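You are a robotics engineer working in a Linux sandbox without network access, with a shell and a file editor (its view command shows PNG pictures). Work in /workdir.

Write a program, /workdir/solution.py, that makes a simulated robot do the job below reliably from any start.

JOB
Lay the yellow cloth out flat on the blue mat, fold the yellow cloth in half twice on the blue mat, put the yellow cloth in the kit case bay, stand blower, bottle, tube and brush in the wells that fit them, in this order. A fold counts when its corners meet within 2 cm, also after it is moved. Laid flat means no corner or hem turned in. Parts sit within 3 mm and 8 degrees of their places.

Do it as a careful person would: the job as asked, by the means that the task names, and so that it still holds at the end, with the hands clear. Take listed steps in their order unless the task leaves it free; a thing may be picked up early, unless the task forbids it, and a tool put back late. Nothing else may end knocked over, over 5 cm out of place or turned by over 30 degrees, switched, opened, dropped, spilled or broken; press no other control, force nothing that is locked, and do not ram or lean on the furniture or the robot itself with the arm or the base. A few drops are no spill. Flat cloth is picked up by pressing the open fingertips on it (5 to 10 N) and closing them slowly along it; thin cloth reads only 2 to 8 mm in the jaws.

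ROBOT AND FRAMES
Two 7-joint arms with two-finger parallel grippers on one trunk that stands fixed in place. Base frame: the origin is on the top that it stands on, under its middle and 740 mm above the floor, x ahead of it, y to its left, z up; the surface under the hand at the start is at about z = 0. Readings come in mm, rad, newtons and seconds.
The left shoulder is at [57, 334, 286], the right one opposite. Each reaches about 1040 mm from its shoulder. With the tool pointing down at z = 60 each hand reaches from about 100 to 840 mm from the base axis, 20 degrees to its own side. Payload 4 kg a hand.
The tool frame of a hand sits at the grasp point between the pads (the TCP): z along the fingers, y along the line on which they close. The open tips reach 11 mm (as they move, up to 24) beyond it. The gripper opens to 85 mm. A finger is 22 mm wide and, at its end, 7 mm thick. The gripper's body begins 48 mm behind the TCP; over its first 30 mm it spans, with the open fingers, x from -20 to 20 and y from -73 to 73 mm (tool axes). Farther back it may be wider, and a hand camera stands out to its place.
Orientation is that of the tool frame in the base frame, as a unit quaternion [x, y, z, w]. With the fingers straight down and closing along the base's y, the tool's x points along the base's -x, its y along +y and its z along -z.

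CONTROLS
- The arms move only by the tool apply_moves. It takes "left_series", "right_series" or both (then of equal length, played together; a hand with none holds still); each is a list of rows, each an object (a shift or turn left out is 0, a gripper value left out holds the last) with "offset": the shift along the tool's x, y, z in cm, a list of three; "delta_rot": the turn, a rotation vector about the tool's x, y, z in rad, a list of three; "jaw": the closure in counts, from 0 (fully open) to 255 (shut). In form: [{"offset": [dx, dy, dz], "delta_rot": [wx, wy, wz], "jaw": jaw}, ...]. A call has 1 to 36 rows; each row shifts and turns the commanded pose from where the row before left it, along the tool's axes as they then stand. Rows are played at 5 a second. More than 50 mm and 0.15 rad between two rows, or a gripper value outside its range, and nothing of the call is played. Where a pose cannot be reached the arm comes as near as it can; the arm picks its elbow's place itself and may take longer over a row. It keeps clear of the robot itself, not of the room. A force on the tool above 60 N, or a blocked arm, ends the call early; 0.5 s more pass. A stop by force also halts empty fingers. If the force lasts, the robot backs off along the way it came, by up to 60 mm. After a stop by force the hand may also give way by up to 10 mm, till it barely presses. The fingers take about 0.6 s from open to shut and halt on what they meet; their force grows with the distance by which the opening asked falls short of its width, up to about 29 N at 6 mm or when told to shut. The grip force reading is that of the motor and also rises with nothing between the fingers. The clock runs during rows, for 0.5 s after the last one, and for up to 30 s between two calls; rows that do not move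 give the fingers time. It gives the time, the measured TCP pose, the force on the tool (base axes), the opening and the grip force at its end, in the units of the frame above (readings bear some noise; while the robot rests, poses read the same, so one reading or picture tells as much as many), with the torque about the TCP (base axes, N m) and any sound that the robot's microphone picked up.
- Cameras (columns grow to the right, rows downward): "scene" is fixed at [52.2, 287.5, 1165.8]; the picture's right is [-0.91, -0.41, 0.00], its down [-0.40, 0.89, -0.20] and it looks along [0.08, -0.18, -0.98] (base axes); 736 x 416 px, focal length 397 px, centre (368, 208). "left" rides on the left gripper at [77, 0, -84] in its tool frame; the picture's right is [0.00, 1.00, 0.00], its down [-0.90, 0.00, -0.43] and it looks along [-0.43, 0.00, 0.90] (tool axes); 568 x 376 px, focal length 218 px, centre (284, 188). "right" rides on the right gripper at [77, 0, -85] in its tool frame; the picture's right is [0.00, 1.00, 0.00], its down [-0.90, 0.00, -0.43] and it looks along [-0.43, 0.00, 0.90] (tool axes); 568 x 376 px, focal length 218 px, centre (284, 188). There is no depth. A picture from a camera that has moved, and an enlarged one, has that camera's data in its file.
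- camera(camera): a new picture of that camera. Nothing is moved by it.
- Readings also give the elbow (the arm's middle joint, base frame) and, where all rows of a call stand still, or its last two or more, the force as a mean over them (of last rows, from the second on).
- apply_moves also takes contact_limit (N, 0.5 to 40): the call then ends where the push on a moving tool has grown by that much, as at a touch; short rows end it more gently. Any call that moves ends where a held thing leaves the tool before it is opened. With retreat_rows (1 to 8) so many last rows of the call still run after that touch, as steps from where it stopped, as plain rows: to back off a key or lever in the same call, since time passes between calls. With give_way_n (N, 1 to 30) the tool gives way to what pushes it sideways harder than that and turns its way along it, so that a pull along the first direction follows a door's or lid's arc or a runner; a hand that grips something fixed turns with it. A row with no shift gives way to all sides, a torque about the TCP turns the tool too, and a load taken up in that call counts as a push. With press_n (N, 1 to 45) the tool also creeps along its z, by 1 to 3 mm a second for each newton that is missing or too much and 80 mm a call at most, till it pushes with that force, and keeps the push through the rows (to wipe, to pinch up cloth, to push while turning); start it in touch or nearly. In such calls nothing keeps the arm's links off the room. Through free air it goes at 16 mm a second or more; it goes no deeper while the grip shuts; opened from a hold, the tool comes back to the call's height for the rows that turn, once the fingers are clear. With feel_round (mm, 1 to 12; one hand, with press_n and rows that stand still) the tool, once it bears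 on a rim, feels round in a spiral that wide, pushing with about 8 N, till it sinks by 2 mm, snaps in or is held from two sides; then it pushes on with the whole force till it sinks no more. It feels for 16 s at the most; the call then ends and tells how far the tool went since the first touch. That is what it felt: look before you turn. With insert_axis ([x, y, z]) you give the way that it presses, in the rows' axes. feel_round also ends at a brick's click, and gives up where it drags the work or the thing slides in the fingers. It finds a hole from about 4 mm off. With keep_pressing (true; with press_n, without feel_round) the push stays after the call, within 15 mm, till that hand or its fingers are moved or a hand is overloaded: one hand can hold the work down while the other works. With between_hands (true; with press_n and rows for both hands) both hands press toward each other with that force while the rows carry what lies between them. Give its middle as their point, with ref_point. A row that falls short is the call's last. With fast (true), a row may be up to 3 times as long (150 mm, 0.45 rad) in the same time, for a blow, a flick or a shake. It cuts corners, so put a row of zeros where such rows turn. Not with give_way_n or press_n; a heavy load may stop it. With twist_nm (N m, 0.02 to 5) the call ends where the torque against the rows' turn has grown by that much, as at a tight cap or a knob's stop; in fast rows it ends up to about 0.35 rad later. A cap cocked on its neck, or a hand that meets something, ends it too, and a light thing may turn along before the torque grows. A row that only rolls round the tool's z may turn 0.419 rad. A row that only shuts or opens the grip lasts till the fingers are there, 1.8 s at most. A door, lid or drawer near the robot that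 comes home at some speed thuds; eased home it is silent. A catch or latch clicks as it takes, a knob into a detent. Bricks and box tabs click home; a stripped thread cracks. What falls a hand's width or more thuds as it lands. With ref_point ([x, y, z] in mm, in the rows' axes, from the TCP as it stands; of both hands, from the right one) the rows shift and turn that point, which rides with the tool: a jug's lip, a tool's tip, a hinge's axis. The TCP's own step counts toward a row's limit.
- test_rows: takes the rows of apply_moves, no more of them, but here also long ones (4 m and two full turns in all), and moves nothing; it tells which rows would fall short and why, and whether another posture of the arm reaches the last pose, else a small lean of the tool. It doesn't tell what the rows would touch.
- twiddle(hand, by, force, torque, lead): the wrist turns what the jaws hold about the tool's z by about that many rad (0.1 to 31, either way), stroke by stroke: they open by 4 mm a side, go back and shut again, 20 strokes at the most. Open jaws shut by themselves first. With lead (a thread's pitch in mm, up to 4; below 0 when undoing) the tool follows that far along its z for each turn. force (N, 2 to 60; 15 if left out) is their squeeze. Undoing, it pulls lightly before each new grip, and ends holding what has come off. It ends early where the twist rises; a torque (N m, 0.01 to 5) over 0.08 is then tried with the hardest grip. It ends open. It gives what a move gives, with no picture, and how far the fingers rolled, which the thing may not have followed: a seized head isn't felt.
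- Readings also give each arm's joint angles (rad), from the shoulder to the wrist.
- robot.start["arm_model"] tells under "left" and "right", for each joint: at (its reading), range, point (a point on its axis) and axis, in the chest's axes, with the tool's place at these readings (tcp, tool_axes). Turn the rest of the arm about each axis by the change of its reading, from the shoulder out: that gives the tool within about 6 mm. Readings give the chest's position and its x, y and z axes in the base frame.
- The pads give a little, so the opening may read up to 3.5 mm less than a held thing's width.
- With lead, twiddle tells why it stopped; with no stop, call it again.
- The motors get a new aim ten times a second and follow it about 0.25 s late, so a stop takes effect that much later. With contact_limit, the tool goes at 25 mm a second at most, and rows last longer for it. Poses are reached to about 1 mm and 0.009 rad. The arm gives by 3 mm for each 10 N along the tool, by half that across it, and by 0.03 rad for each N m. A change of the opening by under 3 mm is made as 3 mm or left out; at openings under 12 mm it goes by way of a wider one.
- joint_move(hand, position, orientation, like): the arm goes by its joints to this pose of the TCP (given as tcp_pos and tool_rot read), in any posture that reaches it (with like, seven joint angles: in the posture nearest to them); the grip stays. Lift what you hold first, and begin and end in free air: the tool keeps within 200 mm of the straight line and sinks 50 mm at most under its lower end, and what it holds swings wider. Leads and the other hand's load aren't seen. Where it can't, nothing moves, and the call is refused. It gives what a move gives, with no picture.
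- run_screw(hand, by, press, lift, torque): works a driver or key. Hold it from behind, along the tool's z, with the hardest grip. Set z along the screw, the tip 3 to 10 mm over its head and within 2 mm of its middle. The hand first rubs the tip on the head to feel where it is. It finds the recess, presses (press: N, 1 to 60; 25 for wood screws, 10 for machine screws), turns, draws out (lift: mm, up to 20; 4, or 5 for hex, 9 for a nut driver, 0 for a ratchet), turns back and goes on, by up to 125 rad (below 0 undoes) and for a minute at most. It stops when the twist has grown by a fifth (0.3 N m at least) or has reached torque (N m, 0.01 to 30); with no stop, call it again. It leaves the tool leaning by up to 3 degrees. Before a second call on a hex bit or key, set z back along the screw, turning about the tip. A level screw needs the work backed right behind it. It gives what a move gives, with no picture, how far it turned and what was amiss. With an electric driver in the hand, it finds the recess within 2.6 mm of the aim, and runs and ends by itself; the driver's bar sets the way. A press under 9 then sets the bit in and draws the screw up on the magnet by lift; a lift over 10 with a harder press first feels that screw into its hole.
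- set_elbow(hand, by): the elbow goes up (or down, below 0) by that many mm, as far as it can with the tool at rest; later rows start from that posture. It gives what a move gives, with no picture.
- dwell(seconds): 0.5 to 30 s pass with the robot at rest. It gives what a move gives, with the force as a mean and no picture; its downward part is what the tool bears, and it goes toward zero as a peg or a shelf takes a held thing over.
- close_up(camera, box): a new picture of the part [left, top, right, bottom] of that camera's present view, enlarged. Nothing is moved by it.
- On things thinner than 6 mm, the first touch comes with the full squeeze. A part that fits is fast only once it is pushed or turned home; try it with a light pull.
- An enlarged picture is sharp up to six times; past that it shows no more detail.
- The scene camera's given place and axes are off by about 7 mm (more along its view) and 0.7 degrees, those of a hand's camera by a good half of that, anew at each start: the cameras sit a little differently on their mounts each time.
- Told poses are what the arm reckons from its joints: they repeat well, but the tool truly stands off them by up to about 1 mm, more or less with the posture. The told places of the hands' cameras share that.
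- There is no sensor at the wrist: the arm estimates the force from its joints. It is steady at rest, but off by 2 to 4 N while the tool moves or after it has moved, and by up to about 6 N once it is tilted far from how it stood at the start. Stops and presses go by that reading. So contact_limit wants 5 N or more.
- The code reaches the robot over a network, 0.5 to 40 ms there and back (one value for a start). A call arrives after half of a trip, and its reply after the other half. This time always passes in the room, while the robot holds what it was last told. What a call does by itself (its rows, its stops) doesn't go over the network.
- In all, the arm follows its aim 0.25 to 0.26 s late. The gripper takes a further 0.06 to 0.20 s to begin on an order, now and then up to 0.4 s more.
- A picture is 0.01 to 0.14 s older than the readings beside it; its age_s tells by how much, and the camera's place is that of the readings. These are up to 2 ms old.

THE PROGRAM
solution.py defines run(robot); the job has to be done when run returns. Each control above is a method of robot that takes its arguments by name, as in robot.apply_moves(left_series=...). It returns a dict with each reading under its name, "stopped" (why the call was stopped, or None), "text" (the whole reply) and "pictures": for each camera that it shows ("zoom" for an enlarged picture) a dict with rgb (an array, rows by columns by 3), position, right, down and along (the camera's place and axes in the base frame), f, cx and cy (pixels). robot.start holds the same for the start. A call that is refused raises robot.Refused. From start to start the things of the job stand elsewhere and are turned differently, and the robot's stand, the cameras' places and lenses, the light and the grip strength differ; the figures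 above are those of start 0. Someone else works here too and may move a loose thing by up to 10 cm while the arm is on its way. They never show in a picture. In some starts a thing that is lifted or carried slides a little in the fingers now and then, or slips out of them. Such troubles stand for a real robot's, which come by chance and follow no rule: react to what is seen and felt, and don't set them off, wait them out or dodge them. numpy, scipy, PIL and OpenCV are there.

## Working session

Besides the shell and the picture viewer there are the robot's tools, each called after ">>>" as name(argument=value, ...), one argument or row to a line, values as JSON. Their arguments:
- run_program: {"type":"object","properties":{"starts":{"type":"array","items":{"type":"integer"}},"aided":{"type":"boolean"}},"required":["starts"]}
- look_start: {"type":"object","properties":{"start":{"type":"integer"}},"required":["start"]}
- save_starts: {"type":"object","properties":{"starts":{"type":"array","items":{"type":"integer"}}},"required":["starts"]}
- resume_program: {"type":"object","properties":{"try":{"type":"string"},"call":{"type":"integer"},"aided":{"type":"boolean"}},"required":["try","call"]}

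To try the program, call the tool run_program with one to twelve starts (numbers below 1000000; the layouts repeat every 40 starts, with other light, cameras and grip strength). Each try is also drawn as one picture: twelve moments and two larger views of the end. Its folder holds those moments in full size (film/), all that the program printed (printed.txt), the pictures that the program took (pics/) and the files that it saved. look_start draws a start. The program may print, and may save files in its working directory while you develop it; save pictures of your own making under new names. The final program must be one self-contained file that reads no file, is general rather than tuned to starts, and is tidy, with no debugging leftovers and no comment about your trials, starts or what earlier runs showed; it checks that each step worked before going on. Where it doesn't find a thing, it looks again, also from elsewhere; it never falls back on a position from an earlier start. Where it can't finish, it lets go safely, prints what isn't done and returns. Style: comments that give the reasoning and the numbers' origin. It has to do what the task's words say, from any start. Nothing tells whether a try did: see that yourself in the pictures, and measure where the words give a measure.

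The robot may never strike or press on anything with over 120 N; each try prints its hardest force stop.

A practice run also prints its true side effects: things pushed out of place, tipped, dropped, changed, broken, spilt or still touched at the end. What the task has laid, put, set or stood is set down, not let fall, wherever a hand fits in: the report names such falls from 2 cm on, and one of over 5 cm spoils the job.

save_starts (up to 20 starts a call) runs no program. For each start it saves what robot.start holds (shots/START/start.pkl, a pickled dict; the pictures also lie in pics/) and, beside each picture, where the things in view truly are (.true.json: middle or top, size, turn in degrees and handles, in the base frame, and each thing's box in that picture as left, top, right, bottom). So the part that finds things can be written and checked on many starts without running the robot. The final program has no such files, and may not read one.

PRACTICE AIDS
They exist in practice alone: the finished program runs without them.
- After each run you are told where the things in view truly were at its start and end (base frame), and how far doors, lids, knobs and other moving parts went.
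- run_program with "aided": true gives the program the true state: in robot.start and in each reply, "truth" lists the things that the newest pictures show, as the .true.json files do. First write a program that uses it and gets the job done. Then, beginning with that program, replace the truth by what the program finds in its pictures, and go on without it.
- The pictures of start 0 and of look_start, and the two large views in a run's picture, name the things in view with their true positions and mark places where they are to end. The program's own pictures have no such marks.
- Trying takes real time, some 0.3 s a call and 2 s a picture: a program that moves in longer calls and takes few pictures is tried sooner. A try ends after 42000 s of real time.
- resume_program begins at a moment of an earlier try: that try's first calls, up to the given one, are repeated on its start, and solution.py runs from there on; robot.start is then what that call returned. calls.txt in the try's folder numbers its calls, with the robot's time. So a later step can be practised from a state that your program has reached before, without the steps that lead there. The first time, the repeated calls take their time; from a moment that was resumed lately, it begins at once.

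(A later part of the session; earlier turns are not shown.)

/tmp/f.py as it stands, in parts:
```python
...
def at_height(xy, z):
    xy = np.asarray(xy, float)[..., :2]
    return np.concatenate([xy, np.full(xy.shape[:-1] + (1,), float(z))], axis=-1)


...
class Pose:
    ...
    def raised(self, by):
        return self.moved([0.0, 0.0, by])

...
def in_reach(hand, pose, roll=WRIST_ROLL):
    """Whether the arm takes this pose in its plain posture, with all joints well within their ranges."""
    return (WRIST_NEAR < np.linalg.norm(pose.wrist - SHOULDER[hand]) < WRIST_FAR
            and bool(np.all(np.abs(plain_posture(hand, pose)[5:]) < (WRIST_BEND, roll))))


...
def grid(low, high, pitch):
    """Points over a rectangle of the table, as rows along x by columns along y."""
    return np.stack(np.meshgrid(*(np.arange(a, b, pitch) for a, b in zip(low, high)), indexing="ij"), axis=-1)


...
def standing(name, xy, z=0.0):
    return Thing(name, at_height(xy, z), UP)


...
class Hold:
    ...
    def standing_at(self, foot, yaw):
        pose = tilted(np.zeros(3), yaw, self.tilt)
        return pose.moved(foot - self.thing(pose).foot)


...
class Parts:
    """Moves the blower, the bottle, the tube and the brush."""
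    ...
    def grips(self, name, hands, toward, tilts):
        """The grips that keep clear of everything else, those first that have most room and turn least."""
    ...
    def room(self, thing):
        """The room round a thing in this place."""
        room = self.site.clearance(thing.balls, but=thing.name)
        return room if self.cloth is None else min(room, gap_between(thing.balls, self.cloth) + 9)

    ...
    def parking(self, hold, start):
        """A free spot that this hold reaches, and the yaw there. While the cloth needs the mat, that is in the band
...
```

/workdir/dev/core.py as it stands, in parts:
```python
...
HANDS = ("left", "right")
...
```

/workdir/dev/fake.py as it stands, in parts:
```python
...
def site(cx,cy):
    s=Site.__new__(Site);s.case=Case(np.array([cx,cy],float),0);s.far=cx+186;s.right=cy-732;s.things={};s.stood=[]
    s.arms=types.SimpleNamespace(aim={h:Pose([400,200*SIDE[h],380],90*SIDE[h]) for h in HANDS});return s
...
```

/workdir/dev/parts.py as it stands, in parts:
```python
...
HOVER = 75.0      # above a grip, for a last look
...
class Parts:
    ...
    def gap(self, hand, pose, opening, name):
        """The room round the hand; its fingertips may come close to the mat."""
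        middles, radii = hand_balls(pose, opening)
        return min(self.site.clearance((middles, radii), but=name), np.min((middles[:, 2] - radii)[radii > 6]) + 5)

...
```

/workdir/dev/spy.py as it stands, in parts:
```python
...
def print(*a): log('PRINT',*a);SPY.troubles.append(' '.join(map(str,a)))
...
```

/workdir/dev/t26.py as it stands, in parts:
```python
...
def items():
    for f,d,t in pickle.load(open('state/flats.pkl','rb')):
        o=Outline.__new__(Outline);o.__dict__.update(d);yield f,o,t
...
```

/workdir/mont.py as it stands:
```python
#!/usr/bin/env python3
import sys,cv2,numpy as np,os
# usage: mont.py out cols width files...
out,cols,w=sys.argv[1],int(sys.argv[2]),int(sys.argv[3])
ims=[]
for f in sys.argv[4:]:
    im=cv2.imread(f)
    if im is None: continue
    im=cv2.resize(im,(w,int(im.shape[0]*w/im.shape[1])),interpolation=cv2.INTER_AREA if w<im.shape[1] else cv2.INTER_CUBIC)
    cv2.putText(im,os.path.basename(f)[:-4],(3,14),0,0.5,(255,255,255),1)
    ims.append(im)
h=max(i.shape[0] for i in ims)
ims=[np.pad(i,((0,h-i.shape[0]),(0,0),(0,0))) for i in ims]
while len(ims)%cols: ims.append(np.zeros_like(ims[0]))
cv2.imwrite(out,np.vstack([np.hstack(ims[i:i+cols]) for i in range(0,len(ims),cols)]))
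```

```bash
cd /workdir; grep -H -E "PRINT|CHECK" runs/064_*/log.txt | sed 's/runs.064_start//; s/.log.txt//' | cut -c1-170; grep -h behind runs/064_*/log.txt | awk '{printf "%s ",$5}'; echo; grep -vE "look o|unwind|shift" runs/064_start54/log.txt | head -70 | sed 's/ top / t/; s/ open / o/' | cut -c1-200
```

```text
53:#542 813s CHECK [] 1.08 [5,12]
53:#542 813s PRINT Done: the cloth lies folded in the bay, and the four things stand in their wells.
54:#54 47s PRINT Trying again: a move ended early: stopped in row 6 (right hand): the held thing left the tool; the commanded pose is now the measured one
54:#92 87s PRINT Trying again: no way was found to move the blower
54:#106 94s PRINT Trying again: no way was found to move the blower
54:#120 100s PRINT Trying again: no way was found to move the blower
54:#134 106s PRINT Trying again: no way was found to move the blower
54:#148 112s PRINT Trying again: no way was found to move the blower
55:#403 623s PRINT Trying again: the cloth's end doesn't overhang the table
55:#425 644s PRINT Trying again: the cloth's end doesn't overhang the table
55:#447 665s PRINT Trying again: the cloth's end doesn't overhang the table
56:#488 753s CHECK [] 1.06 [24,25]
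56:#488 753s PRINT Done: the cloth lies folded in the bay, and the four things stand in their wells.
57:#817 1229s CHECK [] 1.06 [18,17]
57:#817 1229s PRINT Done: the cloth lies folded in the bay, and the four things stand in their wells.
58:#374 619s PRINT Trying again: a move ended early: stopped in row 10 (left hand): the arm was blocked (arm near the other arm); the commanded pose is now the measured o
59:#304 509s PRINT Trying again: no second corner of the hanging cloth could be taken
59:#757 1212s CHECK [] 1.04 [26,13]
59:#757 1212s PRINT Done: the cloth lies folded in the bay, and the four things stand in their wells.
62:#533 809s CHECK [] 1.05 [21,10]
62:#533 809s PRINT Done: the cloth lies folded in the bay, and the four things stand in their wells.
63:#408 593s CHECK [] 1.07 [7,12]
63:#408 593s PRINT Done: the cloth lies folded in the bay, and the four things stand in their wells.
64:#435 628s CHECK [] 1.06 [18,5]
64:#435 628s PRINT Done: the cloth lies folded in the bay, and the four things stand in their wells.
65:#122 189s PRINT Trying again: a move ended early: stopped in row 17 (right hand): the held thing left the tool; the commanded pose is now the measured one
0.0 0.0 0.0 0.0 0.0 0.0 0.0 0.0 0.0 0.0 0.0 0.0 0.0 0.0 0.0 0.0 0.0 0.0 0.0 0.0 0.0 0.0 0.0 0.0 0.0 0.0 0.0 0.0 0.0 0.0 0.0 0.0 0.0 0.0 
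#48 38s locate {'blower': ('[389,-134,0]', True, 0.94, 'err[-1.0,0.8,0.0]'), 'bottle': ('[441,-219,0]', True, 0.7, 'err[0.0,0.8,0.0]'), 'tube': ('[324,-276,0]', True, 0.93, 'err[0.2,0.7,0.0]'), 'brush
#52 42s pick blower right -90 30 [0.4,-0.4,0.0] 0.97 err[-0.6,0.4,0.0]
#54 47s    ! ['stopped in row 6 (right hand): the held thing left the tool; the commanded pose is now the measured one']
#54 47s PRINT Trying again: a move ended early: stopped in row 6 (right hand): the held thing left the tool; the commanded pose is now the measured one
#68 54s locate {'blower': ('[389,-134,0]', True, 0.93, 'err[0.4,0.8,0.0]'), 'bottle': ('[441,-219,0]', True, 0.7, 'err[-0.0,0.9,0.0]'), 'tube': ('[324,-277,0]', True, 0.93, 'err[-0.1,0.3,0.0]'), 'brus
#72 58s pick bottle right -90 15 [-0.2,-0.6,0.0] 0.72 err[-0.2,0.3,0.0]
#74 62s grip 29.2 42.1
#77 64s hold 0.79 0.79 true err[-0.0,0.6,-0.1]
#80 69s stands bottle [0.4,0.2] 0.72 err[-0.6,0.7,0.0]
#84 72s pick brush right -45 15 [0.4,-0.2,0.0] 0.72 err[-0.1,0.3,0.0]
#86 76s grip 15.6 44.3
#89 82s hold 0.72 0.68 true err[-0.8,0.2,-0.3]
#92 87s stands brush [-0.2,-0.4] 0.72 err[-0.2,0.0,0.0]
#92 87s PRINT Trying again: no way was found to move the blower
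#106 94s locate {'blower': ('[389,-134,0]', True, 0.94, 'err[-0.2,0.7,0.0]'), 'bottle': ('[449,-277,0]', True, 0.7, 'err[-0.3,0.4,0.0]'), 'tube': ('[324,-277,0]', True, 0.93, 'err[0.3,0.1,0.0]'), 'bru
#106 94s PRINT Trying again: no way was found to move the blower
#120 100s locate {'blower': ('[389,-134,0]', True, 0.93, 'err[0.3,0.7,0.0]'), 'bottle': ('[448,-276,0]', True, 0.69, 'err[-0.7,1.0,0.0]'), 'tube': ('[324,-277,0]', True, 0.94, 'err[-0.1,0.3,0.0]'), 'b
#120 100s PRINT Trying again: no way was found to move the blower
#134 106s locate {'blower': ('[389,-134,0]', True, 0.94, 'err[-0.4,0.7,0.0]'), 'bottle': ('[449,-276,0]', True, 0.69, 'err[-0.5,0.5,0.0]'), 'tube': ('[324,-276,0]', True, 0.93, 'err[-0.0,0.7,0.0]'), '
#134 106s PRINT Trying again: no way was found to move the blower
#148 112s locate {'blower': ('[389,-134,0]', True, 0.93, 'err[-0.3,0.7,0.0]'), 'bottle': ('[449,-276,0]', True, 0.7, 'err[-0.5,0.8,0.0]'), 'tube': ('[324,-277,0]', True, 0.94, 'err[0.0,0.2,0.0]'), 'br
#148 112s PRINT Trying again: no way was found to move the blower
#162 118s locate {'blower': ('[389,-134,0]', True, 0.94, 'err[-0.3,0.8,0.0]'), 'bottle': ('[449,-276,0]', True, 0.69, 'err[-0.4,0.6,0.0]'), 'tube': ('[324,-277,0]', True, 0.93, 'err[0.0,0.2,0.0]'), 'b
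#174 127s sides [[140,61],[291,192]] 63.7 2 0.173 -243
#174 127s STAGE 0 [[245,-88,1],[227,0,11],[276,157,1],[225,10,47]] t71 o0.19 
#174 127s corner [228,137,24] 30.0 [0,0] [52,127,137,226]
#177 136s pinch [1.7]
#201 166s tips [[289,6],[234,3],[250,3],[258,2]]
#204 194s snatch 289 3.7 53 [353,7,202] -62 1.7
#205 198s level 267 [1.7, 0.7]
#219 212s sides [[130,276],[312,321]] 13.3 2 0.623 -75
#219 212s STAGE 0 [[307,-165,1],[459,109,2],[252,227,4],[354,9,6]] t26 o0.61 
#219 212s spread 309 faces -29 to 0
#224 221s way 6 [(61, 0), (-119, 0), (90, 0), (-90, 0)]
#227 226s pinch [1.7, 1.7]
#242 248s sides [[302,308],[314,302]] 19.1 1 0.976 -17
#242 248s STAGE 0 [[488,-110,1],[515,193,3],[210,214,1],[209,-97,1]] t13 o0.94 
#242 248s sweep right [508,-109] 19
#257 264s sides [[307,306],[312,306]] 6.0 0 0.987 -17
#257 264s STAGE 1 [[511,-116,6],[515,193,3],[210,213,1],[209,-97,1]] t7 o0.95 
#257 264s lack [-2,22,4,6,10,9]
#261 272s pulled [[512,-116,6],[524,200,2],[211,208,1],[200,-105,1]] t6 o0.99  [501,181,70] [11.9, 11.6]
#273 280s sides [[312,309],[313,311]] 4.9 0 1.016 -9
#273 280s STAGE 1 [[512,-116,6],[524,200,2],[211,208,1],[200,-105,1]] t6 o0.99 
#273 280s lack [2,-1,0,-2,3,0]
#276 285s way 4 [(-1, 0), (-1, 0), (0, 0), (0, 0)]
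#279 309s pinch [1.7, 1.7]
#281 316s laid [[524,-77,3],[535,-1,1],[244,-28,1],[284,-63,1]] t41 o0.4 MISS1 77 [533,64,2] [1.7, 1.7]
#294 328s sides [[124,100],[299,313]] 31.9 1 0.387 19
#294 328s STAGE 0 [[524,-80,3],[536,-2,1],[246,-29,1],[284,-62,1]] t40 o0.41 MISS1 79
#294 328s corner [286,53,24] 30.0 [0,0] [91,115,256,273]
#299 342s pinch [1.7]
#323 372s tips [[257,4],[240,4],[267,3],[258,3]]
#325 398s snatch 257 2.8 73 [317,-8,239] -62 2.4
#326 402s level 234 [1.4, 2.4]
#341 422s sides [[383,64],[294,190]] 64.6 3 0.398 -128
#341 422s STAGE 0 [[407,15,1],[233,-133,10],[405,113,38],[315,142,9]] t52 o0.41 
#341 422s spread 164 faces -57 to 0
#345 430s way 35 [(213, 0), (-147, 10), (270, 0), (-90, 10)]
#348 435s pinch [0.0, 2.0]
#350 442s pinch [2.0, 3.7]
#351 446s corner [372,17,24] 30.0 [0,0] [47,72,135,206]
#354 463s pinch [1.4]
#378 492s tips [[269,5],[251,4],[256,2],[241,2]]
#380 514s snatch 269 4.1 46 [383,43,221] -62 2.0
#381 518s level 247 [1.7, 2.0]
#396 541s sides [[130,160],[282,185]] 14.9 1 0.322 -125
#396 541s STAGE 0 [[228,128,8],[380,167,14],[289,-23,1],[325,27,5]] t51 o0.34 
#396 541s corner [234,-76,24] 40.0 [0,0] [76,137,204,283]
#400 558s pinch [2.4]
```

```bash
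cd /workdir; grep -B1 -h "! \['stopped in row 6" runs/06[0-4]*/log.txt runs/05*/log.txt | grep pick | cut -c1-100; grep -h " grip " runs/06[14]*/log.txt | awk '{print $4,$5}' | sort -n | tail -50 | tr '\n' ';'; echo; for s in 55 65 57; do echo == $s; ./fl 064_start$s 200 | grep -vE "lack|pulled|corner|depths|behind|close|landed|released" | tail -32; done
```

```text
#50 38s pick blower right -15 30 [0.9,0.2,0.0] 0.96 err[1.0,-0.9,0.0]
#82 75s pick blower left -45 30 [-0.4,0.0,0.0] 0.97 err[-1.0,-0.6,0.0]
#104 98s pick blower left -45 30 [-0.9,0.0,0.0] 0.97 err[-0.9,-1.3,0.0]
#49 36s pick blower right -90 30 [0.2,0.0,0.0] 0.96 err[-1.6,0.9,0.0]
#367 485s pick blower right -45 30 [0.2,-0.6,0.0] 0.97 err[-0.8,0.6,0.0]
#392 504s pick blower right -45 30 [-0.4,-1.1,0.0] 0.97 err[-1.6,-0.1,0.0]
#52 42s pick blower right -90 30 [0.4,-0.4,0.0] 0.97 err[-0.6,0.4,0.0]
#574 898s pick blower right -30 30 [0.9,-0.9,0.0] 0.96 err[-0.7,-0.6,0.0]
#53 50s pick blower right -75 30 [0.2,0.0,0.0] 0.97 err[-0.2,-0.5,0.0]
#52 47s pick blower right -240 30 [-1.7,-1.3,0.0] 0.96 err[0.1,-0.6,0.0]
#49 35s pick blower right -15 30 [1.7,0.6,0.0] 0.96 err[1.2,-0.6,0.0]
#83 76s pick blower left -45 30 [-0.2,0.0,0.0] 0.96 err[-0.5,-0.4,0.0]
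#105 100s pick blower left -45 30 [0.0,0.0,0.0] 0.96 err[-0.3,-1.3,0.0]
29.9 28.4;30.0 17.0;30.0 17.1;30.0 19.7;30.0 20.4;30.0 22.1;30.0 23.5;30.0 24.2;30.0 25.4;30.0 27.1;30.0 28.5;30.0 29.0;30.1 18.3;42.4 24.5;44.0 11.7;44.4 8.1;44.5 10.2;44.5 10.8;44.5 11.6;44.5 8.0;44.5 8.6;44.5 8.9;44.6 7.7;44.6 7.9;44.7 8.7;44.8 7.6;44.8 7.8;44.8 8.5;44.8 9.5;44.9 5.7;44.9 6.2;44.9 6.3;44.9 7.7;44.9 7.8;45.0 7.7;45.1 7.2;45.2 6.6;45.2 7.1;45.2 8.3;45.2 8.3;45.2 8.9;45.3 5.6;45.3 8.4;45.4 6.1;45.4 7.1;45.4 7.5;45.5 6.0;45.5 6.1;45.6 7.7;46.1 3.6;
== 55
#255 390s STAGE 1 [[209,172,3],[520,167,1],[522,-145,1],[211,-136,1]] t13 o0.96 
#261 409s pinch [2.0, 2.0]
#263 417s laid [[226,-66,5],[539,-78,8],[551,-82,4],[237,-76,1]] t17 o0.49 MISS1 15 [529,63,2] [2.0, 2.0]
#276 429s sides [[152,154],[325,307]] 11.3 0 0.505 18
#276 429s STAGE 0 [[224,-61,3],[534,-81,10],[546,-86,6],[234,-69,1]] t15 o0.5 MISS1 14
#341 538s STAGE 1 [[521,134,8],[491,-174,1],[181,-151,8],[212,158,1]] t13 o0.96 
#358 560s sides [[310,299],[311,308]] 12.8 0 0.992 -13
#358 560s STAGE 1 [[520,129,8],[496,-181,1],[187,-151,9],[210,160,1]] t13 o0.97 
#374 577s sides [[305,301],[310,305]] 11.6 0 0.981 -8
#374 577s STAGE 1 [[525,135,6],[495,-175,1],[184,-151,8],[216,157,1]] t13 o0.96 
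#380 597s pinch [2.0, 2.0]
#382 605s laid [[556,-81,-9],[553,-60,1],[244,-65,13],[247,-91,5]] t20 o0.48 MISS1 27 [532,63,3] [2.0, 2.0]
#395 617s sides [[160,146],[312,312]] 12.0 1 0.506 25
#395 617s STAGE 2 [[555,-84,-7],[555,-56,0],[244,-66,13],[247,-91,5]] t20 o0.5 MISS1 29
#403 623s ready [[555,-84,-7],[555,-56,0],[244,-66,13],[247,-91,5]] t20 o0.5 MISS1 29 [526,62,77] [85.2, 85.2]
#403 623s T: the cloths end doesnt overhang the table
#417 638s sides [[159,146],[312,312]] 11.9 1 0.506 25
#417 638s STAGE 2 [[555,-84,-7],[555,-56,0],[244,-66,13],[247,-91,5]] t20 o0.5 MISS1 29
#425 644s ready [[555,-84,-7],[555,-56,0],[244,-66,13],[247,-91,5]] t20 o0.5 MISS1 29 [527,63,77] [85.2, 85.2]
#425 644s T: the cloths end doesnt overhang the table
#439 658s sides [[160,146],[312,313]] 12.0 1 0.505 25
#439 658s STAGE 2 [[555,-84,-7],[555,-56,0],[244,-66,13],[247,-91,5]] t20 o0.5 MISS1 29
#447 665s ready [[555,-84,-7],[555,-56,0],[244,-66,13],[247,-91,5]] t20 o0.5 MISS1 29 [526,63,77] [85.2, 85.2]
#447 665s T: the cloths end doesnt overhang the table
#461 680s sides [[160,146],[312,313]] 11.6 1 0.506 25
#461 680s STAGE 2 [[555,-84,-7],[555,-56,0],[244,-66,13],[247,-91,5]] t20 o0.5 MISS1 29
#464 690s pinch [1.6]
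#489 721s tips [[303,7],[291,3],[306,3],[222,1]]
#492 744s snatch 303 4.3 75 [398,13,192] -62 2.0
#493 748s level 279 [1.6, 2.0]
#508 769s sides [[193,36],[420,388]] 102.1 4 0.404 -165
#508 769s STAGE 0 [[328,-241,1],[180,-92,1],[257,158,14],[320,-143,1]] t30 o0.42 
== 65
#251 412s STAGE 1 [[523,-103,1],[211,-105,1],[225,203,1],[518,209,1]] t14 o0.97 
#271 439s sides [[307,310],[311,310]] 3.3 0 1.004 -10
#271 439s STAGE 1 [[521,-99,1],[210,-107,2],[208,206,1],[516,214,1]] t8 o0.97 
#288 461s sides [[305,311],[312,307]] 3.0 1 0.999 -6
#288 461s STAGE 0 [[526,-104,1],[213,-107,2],[207,206,1],[515,211,2]] t11 o0.97 
#303 477s STAGE 1 [[526,-104,1],[213,-107,2],[206,206,1],[515,211,2]] t11 o0.97 
#319 493s sides [[309,312],[313,312]] 3.5 1 1.018 -7
#319 493s STAGE 0 [[525,-99,1],[212,-108,3],[209,208,1],[520,217,1]] t7 o1.0 
#343 542s STAGE 1 [[197,-105,1],[188,202,1],[501,209,1],[509,-105,2]] t8 o0.99 
#360 561s sides [[308,308],[307,312]] 3.5 0 0.999 -26
#360 561s STAGE 1 [[196,-106,1],[194,206,1],[506,214,1],[507,-100,1]] t12 o0.98 
#377 583s sides [[311,311],[313,311]] 3.5 0 1.018 -23
#377 583s STAGE 1 [[196,-106,1],[187,210,1],[502,210,1],[510,-102,1]] t7 o0.99 
#383 608s pinch [2.1, 2.1]
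#385 615s laid [[241,-81,1],[239,-79,1],[556,-73,5],[555,-80,5]] t20 o0.5 MISS1 7 [536,63,3] [2.1, 2.1]
#398 628s sides [[153,152],[314,311]] 5.6 1 0.502 24
#398 628s STAGE 2 [[241,-82,1],[239,-79,1],[556,-73,5],[557,-75,6]] t20 o0.5 MISS1 4
#406 634s ready [[241,-82,1],[239,-79,1],[556,-73,5],[557,-75,6]] t20 o0.5 MISS1 4 [526,63,77] [85.2, 85.2]
#408 641s shut [[249,-76,1],[247,-73,1],[545,-72,45],[545,-76,46]] t48 o0.48 MISS1 4 [537,62,30] [2.4, 2.1]
#415 652s half [[504,-72,1],[505,-72,3],[290,-71,137],[289,-74,137]] t140 o0.36 MISS1 3 [290,64,120] [2.4, 2.1]
#427 665s stroked [[502,-78,1],[504,-78,3],[504,-71,10],[503,-74,11]] t15 o0.26 MISS1 3 MISS2 12 [493,69,60] [13.5, 10.8]
#441 681s sides [[158,155],[157,158]] 3.1 0 0.259 -9
#441 681s STAGE 3 [[502,-78,1],[504,-78,3],[504,-71,10],[503,-74,11]] t15 o0.26 MISS1 3 MISS2 12
#446 690s pushed [[508,-79,1],[510,-79,3],[511,-71,11],[509,-76,11]] t16 o0.26 MISS1 5 MISS2 13 [386,20,66] [85.2, 82.8]
#459 704s sides [[155,156],[157,157]] 3.2 0 0.257 12
#459 704s STAGE 3 [[508,-79,1],[510,-79,3],[511,-71,12],[509,-76,11]] t16 o0.26 MISS1 5 MISS2 14
#463 715s pinch [2.1]
#487 745s tips [[267,5],[274,5],[303,5],[255,2]]
#490 776s snatch 267 3.2 66 [393,25,226] -45 2.7
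#491 781s level 244 [2.1, 2.7]
#506 799s sides [[124,170],[270,247]] 6.3 1 0.387 -186
#506 799s STAGE 0 [[316,64,1],[261,-131,1],[223,-107,6],[279,104,2]] t39 o0.38 MISS1 54
== 57
#315 456s STAGE 3 [[553,-83,12],[548,-85,0],[547,-82,5],[549,-70,4]] t17 o0.25 MISS1 13 MISS2 16
#324 465s ready [[553,-83,12],[548,-85,0],[547,-82,5],[549,-70,4]] t17 o0.25 MISS1 13 MISS2 16 [527,62,76] [85.1, 85.1]
#326 472s shut [[550,-79,48],[543,-83,34],[542,-81,39],[545,-68,39]] t48 o0.23 MISS1 15 MISS2 16 [537,59,30] [3.2, 8.4]
#331 484s laid [[429,286,32],[457,386,5],[461,385,14],[338,387,28]] t36 o0.22  MISS2 136 [420,426,13] [3.2, 8.4]
#335 491s stroked [[443,289,12],[463,382,5],[468,381,14],[342,393,25]] t31 o0.24  [428,428,65] [12.3, 12.3]
#349 511s sides [[130,177],[156,152]] 12.0 0 0.241 -65
#349 511s STAGE 0 [[443,289,12],[463,382,5],[468,381,14],[342,393,25]] t31 o0.24 
#553 836s STAGE 1 [[203,-111,2],[507,-116,1],[514,195,3],[209,197,1]] t10 o0.96 
#574 868s sides [[307,313],[314,308]] 3.7 0 1.01 -16
#574 868s STAGE 1 [[201,-111,2],[515,-121,1],[516,192,5],[206,202,2]] t8 o0.99 
#580 884s pinch [2.5, 2.1]
#582 891s laid [[239,-79,7],[554,-80,1],[551,-78,1],[236,-74,10]] t22 o0.48 MISS1 7 [535,63,2] [2.5, 2.1]
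#595 903s sides [[153,156],[319,311]] 8.1 2 0.51 32
#595 903s STAGE 2 [[251,-80,6],[564,-58,-2],[558,-65,-3],[246,-77,12]] t12 o0.5 MISS1 9
#603 910s ready [[251,-80,6],[564,-58,-2],[558,-65,-3],[246,-77,12]] t12 o0.5 MISS1 9 [526,81,77] [85.1, 85.1]
#605 917s shut [[268,-84,6],[550,-53,59],[547,-60,52],[262,-80,12]] t59 o0.48 MISS1 10 [536,79,29] [8.7, 2.1]
#612 928s half [[502,-92,5],[289,-65,152],[289,-72,145],[510,-86,1]] t152 o0.39 MISS1 11 [289,66,120] [8.7, 2.1]
#631 946s stroked [[491,-91,4],[502,-85,9],[498,-88,7],[502,-84,1]] t18 o0.26 MISS1 13 MISS2 13 [487,55,61] [11.2, 10.8]
#645 962s sides [[156,156],[158,156]] 7.1 1 0.258 -29
#645 962s STAGE 3 [[491,-91,4],[502,-85,9],[498,-88,7],[502,-84,1]] t18 o0.26 MISS1 13 MISS2 13
#650 972s pushed [[550,-76,2],[560,-69,6],[556,-73,4],[558,-68,-4]] t18 o0.26 MISS1 13 MISS2 13 [385,-9,67] [83.2, 85.1]
#663 985s sides [[153,154],[158,157]] 6.3 0 0.254 28
#663 985s STAGE 3 [[550,-76,2],[560,-69,6],[556,-73,4],[558,-68,-4]] t18 o0.26 MISS1 13 MISS2 13
#668 993s pushed [[551,-77,0],[561,-69,4],[557,-73,3],[558,-69,-6]] t18 o0.26 MISS1 12 MISS2 13 [387,-9,66] [83.2, 85.1]
#681 1007s sides [[154,154],[158,157]] 6.5 0 0.254 29
#681 1007s STAGE 3 [[551,-77,0],[561,-69,4],[557,-73,3],[558,-69,-6]] t18 o0.26 MISS1 12 MISS2 13
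#690 1016s ready [[551,-77,0],[561,-69,4],[557,-73,3],[558,-69,-6]] t18 o0.26 MISS1 12 MISS2 13 [528,68,77] [83.2, 85.1]
#692 1023s shut [[543,-76,43],[550,-70,60],[547,-73,52],[550,-66,55]] t60 o0.22 MISS1 17 MISS2 19 [538,66,30] [2.9, 2.9]
#697 1035s laid [[425,285,27],[426,288,46],[425,286,38],[427,293,42]] t46 o0.22 MISS1 17 MISS2 19 [419,427,14] [2.9, 3.2]
#701 1042s stroked [[448,284,8],[457,290,13],[456,289,12],[460,293,8]] t22 o0.26 MISS1 12 MISS2 15 [431,428,63] [10.8, 11.2]
#715 1064s sides [[161,156],[162,158]] 9.2 0 0.265 -72
#715 1064s STAGE 4 [[448,284,8],[457,290,13],[456,289,12],[460,293,8]] t22 o0.26 MISS1 12 MISS2 15
```

```bash
cd /workdir; for s in 58 67 59; do echo == $s; grep -E " sides | spread |sweep|PRINT| pinch | snatch |lack| level " runs/064_start$s/log.txt | sed 's/^#[0-9]* //' | tr '\n' '|' | sed 's/|\([0-9]*s sides\)/\n\1/g' | sed 's/|[0-9]*s /|/g' | cut -c1-230; echo; done
```

```text
== 58
83s sides [[124,174],[428,238]] 124.0 3 0.218 -204|pinch [2.4]|snatch 223 5.5 50 [360,12,268] -50 1.6|level 200 [2.0, 1.6]
165s sides [[184,58],[194,213]] 15.2 2 0.249 -156|pinch [0.0]|pinch [2.0]|snatch 291 5.0 60 [359,2,201] -62 2.0|level 268 [2.0, 2.0]
283s sides [[216,176],[382,123]] 38.7 3 0.396 -155|spread 211 faces -51 to 0|pinch [2.4, 1.2]|pinch [2.0, 2.8]|spread 199 faces -51 to 0|pinch [2.0]|snatch 300 4.0 70 [367,-5,193] -62 1.6|level 277 [2.0, 1.6]
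397s sides [[381,42],[172,290]] 46.5 3 0.374 -125|spread 133 faces -33 to 0|pinch [0.8, 2.0]|pinch [1.6, 2.4]
445s sides [[218,153],[288,251]] 21.0 2 0.518 -2|spread 288 faces 98 to 180|pinch [2.0, 1.2]|pinch [2.0, 2.0]
498s sides [[258,287],[295,314]] 14.7 1 0.873 -44|sweep right [120,180] 15
514s sides [[264,285],[295,316]] 13.5 1 0.881 -44|spread 292 faces -94 to 180|pinch [2.4, 1.6]
555s sides [[267,280],[294,319]] 9.8 0 0.885 -43|lack [27,31,19,4,45,14]
573s sides [[282,280],[296,315]] 9.6 0 0.903 -45|spread 309 faces 3 to 0|pinch [2.0, 1.6]
603s sides [[278,294],[310,300]] 7.0 0 0.915 -24|lack [23,26,7,12,35,14]|PRINT Trying again: a move ended early: stopped in row 10 (left hand): the arm was blocked (arm near the other arm); the commanded pose is now the measured o
640s sides [[272,305],[306,303]] 8.2 0 0.923 -24|lack [19,21,10,8,36,3]
664s sides [[275,302],[307,305]] 9.4 0 0.925 -27|spread 311 faces 92 to 180|pinch [1.6, 1.6]
713s sides [[283,282],[309,309]] 9.4 1 0.914 -15|sweep left [158,-85] 6
736s sides [[286,279],[313,308]] 10.6 1 0.918 -37|spread 307 faces -88 to 180|pinch [2.0, 2.0]
779s sides [[263,291],[314,311]] 9.9 1 0.9 -53|sweep left [164,-111] 9
807s sides [[262,288],[312,309]] 8.5 0 0.891 -79|spread 307 faces 0 to 0|pinch [1.6, 1.6]
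836s sides [[281,304],[317,300]] 12.5 1 0.937 -24|

== 67
97s sides [[63,88],[197,220]] 20.2 3 0.164 -140|pinch [2.6]|snatch 300 3.3 30 [341,28,188] -62 1.9|level 279 [1.9, 1.9]
182s sides [[264,194],[372,109]] 29.8 4 0.474 -131|pinch [1.6]|snatch 301 4.0 73 [373,-6,193] -62 7.7|level 278 [1.6, 1.9]
279s sides [[137,241],[374,280]] 55.7 3 0.571 -134|spread 122 faces -115 to 180|pinch [1.6, 0.0]|pinch [2.6, 1.9]
335s sides [[145,198],[302,351]] 34.3 2 0.561 0|spread 312 faces 99 to 180|pinch [1.9, 3.2]|spread 130 faces -177 to 180|pinch [1.9]|snatch 254 4.2 82 [397,3,244] -62 1.9|level 229 [1.9, 1.9]
458s sides [[238,156],[351,228]] 34.7 4 0.556 -133|pinch [1.6]|snatch 288 3.9 90 [387,-16,211] -62 2.6|level 263 [1.6, 2.6]
547s sides [[193,221],[178,422]] 53.8 3 0.446 -122|pinch [1.6]|snatch 275 2.0 89 [381,-18,225] -70 0.0|snatch 280 1.5 69 [368,-3,214] -62 2.6|level 256 [1.6, 2.6]
670s sides [[171,45],[293,428]] 23.7 3 0.317 -191|spread 155 faces -121 to 180|pinch [1.6, 1.6]
714s sides [[172,235],[303,333]] 20.5 1 0.659 11|spread 312 faces -92 to 180|pinch [2.6, 1.9]
758s sides [[309,309],[312,310]] 10.6 1 1.003 -24|sweep right [504,138] 11
774s sides [[309,309],[312,311]] 10.6 1 1.003 -24|spread 304 faces -92 to 180|pinch [1.9, 1.9]
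814s sides [[310,311],[308,315]] 6.9 1 1.012 -24|sweep left [508,-147] 7
830s sides [[310,311],[308,315]] 6.1 1 1.012 -23|

== 59
78s sides [[99,91],[226,297]] 31.9 4 0.225 -224|pinch [2.0]|snatch 304 4.5 65 [401,39,189] -62 2.0|level 281 [2.0, 2.0]
181s sides [[137,46],[301,342]] 54.9 3 0.282 -202|spread 278 faces -176 to 180|pinch [8.4, 2.0]|pinch [2.0]|snatch 271 3.0 55 [389,60,220] -45 1.6|level 250 [2.0, 1.6]
298s sides [[232,199],[360,192]] 61.5 4 0.477 -133|spread 142 faces 34 to 0|pinch [2.4, 2.0]
338s sides [[286,225],[291,290]] 31.1 3 0.755 -30|spread 236 faces -89 to 180|pinch [1.6, 2.8]|spread 187 faces 71 to 0|pinch [2.0, 2.0]
392s sides [[198,317],[292,289]] 61.9 3 0.724 -30|spread 204 faces 116 to 180|pinch [2.0, 2.0]
436s sides [[279,312],[314,290]] 45.5 1 0.902 -21|sweep right [220,225] 46
453s sides [[240,262],[307,302]] 14.7 1 0.795 -73|pinch [1.6]|snatch 342 3.0 94 [366,-31,157] -62 0.0|PRINT Trying again: no second corner of the hanging cloth could be taken
538s sides [[242,118],[169,340]] 82.0 3 0.328 8|spread 177 faces -74 to 0|pinch [1.6, 2.4]
572s sides [[183,279],[286,256]] 48.5 3 0.612 -14|spread 257 faces -137 to 180|pinch [2.0, 2.0]
616s sides [[285,315],[306,304]] 33.2 2 0.935 -21|sweep right [201,-113] 31|sweep right [511,173] 33
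640s sides [[304,305],[296,313]] 32.9 2 0.949 -53|spread 257 faces 88 to 180|pinch [2.8, 2.0]|spread 250 faces -95 to 180|pinch [2.8, 2.0]|spread 261 faces -3 to 0|pinch [2.0, 1.6]
708s sides [[296,302],[306,294]] 21.7 3 0.918 -10|sweep right [220,-82] 22|sweep left [526,-82] 14|sweep right [479,217] 12
740s sides [[296,309],[310,305]] 25.4 3 0.954 -38|spread 270 faces 93 to 180|pinch [2.4, 1.6]
784s sides [[306,299],[293,319]] 18.8 1 0.961 -14|sweep right [210,207] 19
800s sides [[304,309],[299,316]] 7.4 0 0.982 -14|lack [18,9,17,6,13,3]
824s sides [[303,308],[304,308]] 9.2 0 0.978 -9|lack [10,15,15,4,9,7]
850s sides [[305,304],[305,307]] 8.7 0 0.975 -7|pinch [2.0, 2.0]
891s sides [[154,151],[312,306]] 4.8 0 0.494 19
946s sides [[155,156],[158,157]] 3.1 0 0.258 -13
969s sides [[153,152],[159,156]] 3.5 0 0.253 33
1025s sides [[155,154],[162,158]] 3.9 0 0.259 -71|PRINT Done: the cloth lies folded in the bay, and the four things stand in their wells.|
```

```bash
cd /workdir; python3 mont.py pics/a.png 4 330 runs/064_start58/o{07,08,09,10,11,12,13,14,15,16,17}.png runs/064_start67/o{09,10,11,12}.png runs/064_start65/o{15,16}.png 2>&1 | tail -1; grep -E "STAGE" runs/064_start58/log.txt | tail -12 | cut -c1-120;  grep -E "STAGE" runs/064_start67/log.txt | tail -4 | cut -c1-120; grep -E "look o|STAGE 3" runs/064_start65/log.txt | tail -7 | cut -c1-60
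```

```text
#294 498s STAGE 0 [[435,-76,5],[143,-104,2],[141,199,2],[435,187,1]] top 23 open 0.87 
#309 514s STAGE 0 [[434,-76,5],[143,-104,2],[135,199,1],[435,187,1]] top 23 open 0.87 
#331 555s STAGE 0 [[196,-99,1],[119,184,4],[419,227,1],[440,-82,1]] top 21 open 0.87 
#347 573s STAGE 0 [[180,-107,1],[119,184,5],[419,226,1],[435,-82,1]] top 20 open 0.89 
#368 603s STAGE 0 [[200,-119,1],[149,186,4],[447,198,1],[452,-107,1]] top 18 open 0.89 
#391 640s STAGE 0 [[199,-116,1],[145,186,4],[456,200,1],[451,-109,1]] top 19 open 0.9 
#411 664s STAGE 0 [[189,-117,1],[145,187,5],[453,197,1],[444,-113,2]] top 19 open 0.9 
#435 713s STAGE 0 [[466,-61,1],[172,-106,1],[157,200,1],[462,193,2]] top 17 open 0.89 
#451 736s STAGE 0 [[444,-82,1],[148,-134,1],[130,172,1],[435,171,2]] top 14 open 0.91 
#473 779s STAGE 0 [[193,-101,1],[132,190,1],[428,206,1],[427,-102,2]] top 21 open 0.88 
#491 807s STAGE 0 [[166,-134,2],[106,157,1],[401,174,1],[401,-133,2]] top 19 open 0.87 
#512 836s STAGE 0 [[202,-107,4],[156,197,1],[444,202,1],[459,-101,1]] top 18 open 0.92 
#416 758s STAGE 0 [[508,-172,7],[498,129,15],[193,146,1],[201,-162,5]] top 15 open 0.97 
#431 774s STAGE 0 [[508,-172,7],[500,134,13],[193,146,1],[201,-162,5]] top 13 open 0.98 
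#453 814s STAGE 0 [[204,-159,5],[504,-145,13],[504,167,1],[189,154,3]] top 13 open 0.98 
#468 830s STAGE 0 [[204,-159,5],[504,-145,12],[504,167,1],[189,154,3]] top 12 open 0.98 
#398 628s look o14
#441 681s look o15
#441 681s STAGE 3 [[502,-78,1],[504,-78,3],[504,-71,10],[503
#459 704s look o16
#459 704s STAGE 3 [[508,-79,1],[510,-79,3],[511,-71,12],[509
#506 799s look o17
#532 835s look o18
```

View /workdir/pics/a.png

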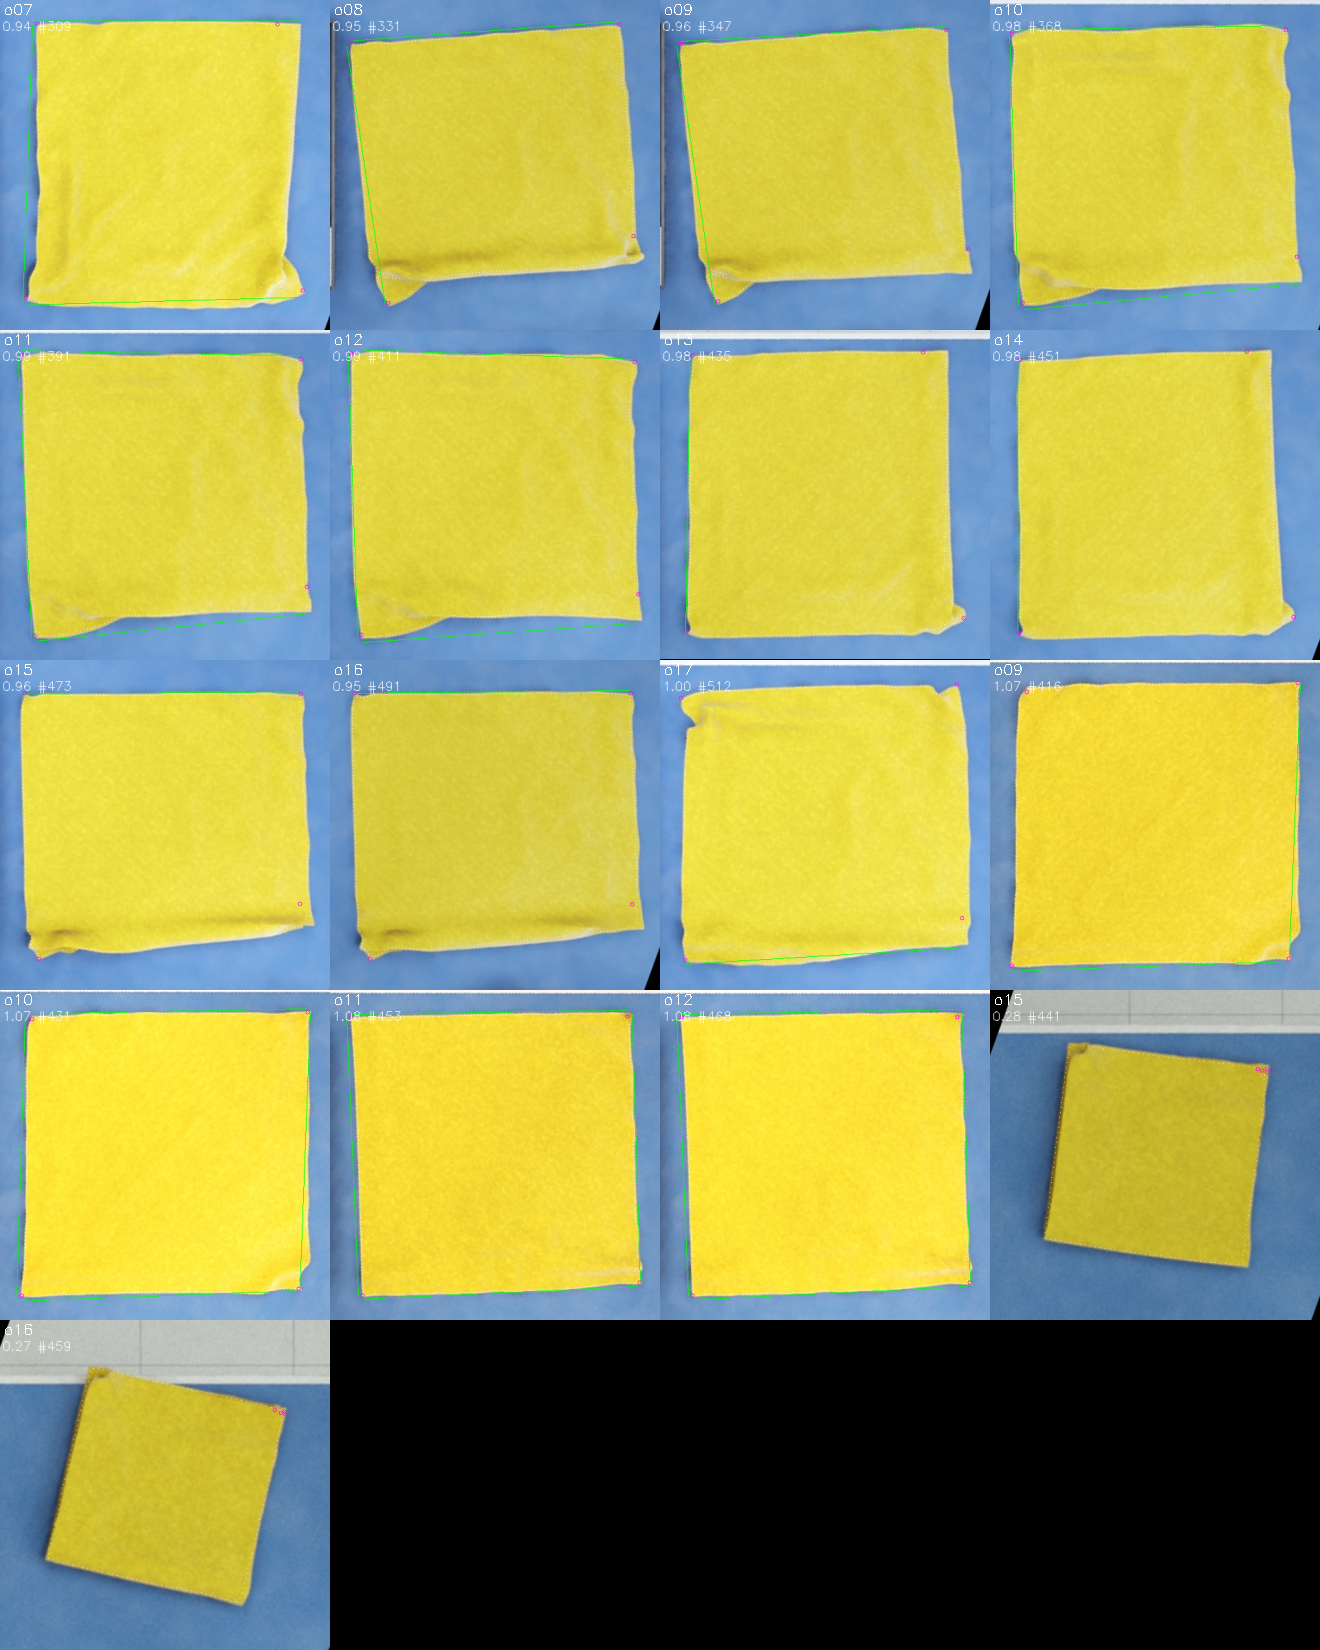

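```bash
cd /workdir/dev; cat > t51.py <<'EOF'
from fake import *
import pickle
def setup(cx,cy,things,cloth=((190,-95),(300,160))):
    s=site(cx,cy);s.things={n:standing(n,np.array(p,float)) for n,p in things.items()};p=Parts(s)
    m=at_height(grid(*cloth,20.).reshape(-1,2),25);p.cloth=(m,np.full(len(m),30.));return s,p
if __name__=='__main__':
    s,p=setup(345,360,dict(blower=(389,-134),bottle=(449,-276),tube=(324,-277),brush=(384,-277)))
    g=p.grips('blower',HANDS,-90,(15,30,40));print(len(g))
    for pose,hold in g[:16]:
        t=time.time();print(hold.hand,round(pose.yaw),round(hold.tilt),p.parking(hold,pose),round(time.time()-t,1))
    for spot in grid((160,s.right+47),(s.far-44,s.right+112),16.).reshape(-1,2):
        if p.room(standing('blower',spot))>25:
            hold=g[0][1]
            ok=[y for y in range(-360,90,30) if in_reach('right',hold.standing_at(at_height(spot,0),y)) and in_reach('right',hold.standing_at(at_height(spot,0),y).raised(HOVER))]
            if spot[0]>200: print(spot,ok,[round(p.gap('right',hold.standing_at(at_height(spot,0),y),69,'blower')) for y in ok])
EOF
python3 t51.py
```

```text
61
right -90 30 None 0.1
right -75 30 None 0.1
right -105 30 None 0.1
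right -60 30 None 0.1
right -45 30 None 0.1
right -30 30 None 0.1
right -75 40 None 0.1
right -15 30 None 0.1
right -60 40 None 0.1
right 0 30 None 0.1
right -45 40 None 0.1
right -195 30 None 0.1
right -30 40 None 0.1
right -210 30 None 0.1
right -15 40 None 0.1
right -225 30 None 0.1
[ 208. -325.] [] []
[ 208. -309.] [] []
[ 208. -293.] [] []
[ 208. -277.] [] []
[ 208. -261.] [] []
[ 224. -325.] [] []
[ 224. -309.] [] []
[ 224. -293.] [] []
[ 224. -277.] [] []
[ 224. -261.] [] []
[ 240. -325.] [] []
[ 240. -309.] [] []
[ 240. -293.] [] []
[ 240. -277.] [] []
[ 240. -261.] [] []
[ 256. -325.] [] []
[ 256. -309.] [] []
[ 256. -293.] [] []
[ 256. -277.] [] []
[ 256. -261.] [] []
[ 272. -325.] [] []
[ 272. -309.] [] []
```

```bash
cd /workdir; ls; ls dev; wc -l dev/*.py | tail -80; cat final; cat mk
```

```text
__pycache__
dev
final
fl
lg
ll
mk
mont.py
pics
pl
runs
shots
solution.py
start0
summ.py
sv
cloth.py
cloth_old.py
cloth_v047.py
cloth_v056.py
cloth_v057.py
cloth_v058.py
cloth_v060.py
cloth_v061.py
cloth_v2.py
cloth_v3.py
cloth_v4.py
core.py
corners.py
devrun.py
e1.py
e10.py
e11.py
e12.py
e13.py
e14.py
e15.py
e16.py
e17.py
e18.py
e19.py
e2.py
e20.py
e21.py
e22.py
e23.py
e24.py
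e25.py
e26.py
e27.py
e28.py
e29.py
e3.py
e30.py
e31.py
e32.py
e33.py
e4.py
e5.py
e6.py
e7.py
e8.py
e9.py
ed.py
fake.py
fold.py
full.py
hang.py
head.py
lib0.py
lib1.py
lib2.py
lib3.py
looks.py
m009.pkl
main.py
mounts.pkl
off.py
outline.py
parts.py
parts_v047.py
picof.py
probe.py
spy.py
state
survey.py
t1.py
t10.py
t11.py
t12.py
t13.py
t14.py
t15.py
t16.py
t17.py
t18.py
t19.py
t2.py
t20.py
t21.py
t22.py
t23.py
t24.py
t25.py
t26.py
t27.py
t28.py
t29.py
t3.py
t30.py
t31.py
t32.py
t33.py
t34.py
t35.py
t36.py
t37.py
t38.py
t39.py
t4.py
t40.py
t41.py
t42.py
t43.py
t5.py
t50.py
t51.py
t6.py
t7.py
t8.py
t9.py
vision.py
    55 dev/e28.py
    54 dev/e29.py
    29 dev/e3.py
    56 dev/e30.py
     6 dev/e31.py
    18 dev/e32.py
    20 dev/e33.py
    40 dev/e4.py
    38 dev/e5.py
    11 dev/e6.py
    20 dev/e7.py
    25 dev/e8.py
    12 dev/e9.py
     8 dev/ed.py
    25 dev/fake.py
     8 dev/fold.py
    11 dev/full.py
    80 dev/hang.py
     7 dev/head.py
    87 dev/lib0.py
    64 dev/lib1.py
    40 dev/lib2.py
    30 dev/lib3.py
    13 dev/looks.py
    43 dev/main.py
    32 dev/off.py
   213 dev/outline.py
   431 dev/parts.py
   408 dev/parts_v047.py
     9 dev/picof.py
    17 dev/probe.py
    90 dev/spy.py
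   137 dev/survey.py
    13 dev/t1.py
    20 dev/t10.py
    27 dev/t11.py
    17 dev/t12.py
    25 dev/t13.py
    44 dev/t14.py
    13 dev/t15.py
     4 dev/t16.py
    16 dev/t17.py
    19 dev/t18.py
    10 dev/t19.py
    19 dev/t2.py
     5 dev/t20.py
    17 dev/t21.py
    17 dev/t22.py
    12 dev/t23.py
    35 dev/t24.py
    11 dev/t25.py
    11 dev/t26.py
    18 dev/t27.py
     9 dev/t28.py
    23 dev/t29.py
     9 dev/t3.py
    18 dev/t30.py
    27 dev/t31.py
    17 dev/t32.py
    14 dev/t33.py
    18 dev/t34.py
     6 dev/t35.py
    16 dev/t36.py
    19 dev/t37.py
    15 dev/t38.py
    12 dev/t39.py
    22 dev/t4.py
    24 dev/t40.py
    23 dev/t41.py
    52 dev/t42.py
    23 dev/t43.py
    27 dev/t5.py
    13 dev/t50.py
    15 dev/t51.py
    17 dev/t6.py
     8 dev/t7.py
    15 dev/t8.py
    14 dev/t9.py
   462 dev/vision.py
 10805 total
#!/usr/bin/env python3
import re,ast,sys
src='\n\n\n'.join(open(f'/workdir/dev/{n}.py').read().strip('\n') for n in 'head core vision survey outline hang cloth parts main'.split())+'\n'
src=src.replace('"""\n\n\nfrom dataclasses','"""\nfrom dataclasses')
out=''.join(l for l in src.splitlines(True) if not re.match(r'\s*(log\(|if DEBUG)',l))
ast.parse(out)
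assert not re.search(r'\b(DEBUG|SPY|log|R0|dump\w*|keep\w*\(|pickle|open\()',re.sub(r'#.*|""".*?"""','',out).replace('keeps','')),re.findall(r'.*\b(?:DEBUG|SPY|log|R0|pickle)\b.*',out)
open(sys.argv[1] if len(sys.argv)>1 else '/workdir/solution.py','w').write(out);print(len(out.splitlines()),'lines')
#!/bin/bash
cd /workdir/dev; for f in "$@"; do cat $f.py; echo; echo; done > ../solution.py; python3 -m py_compile ../solution.py
```

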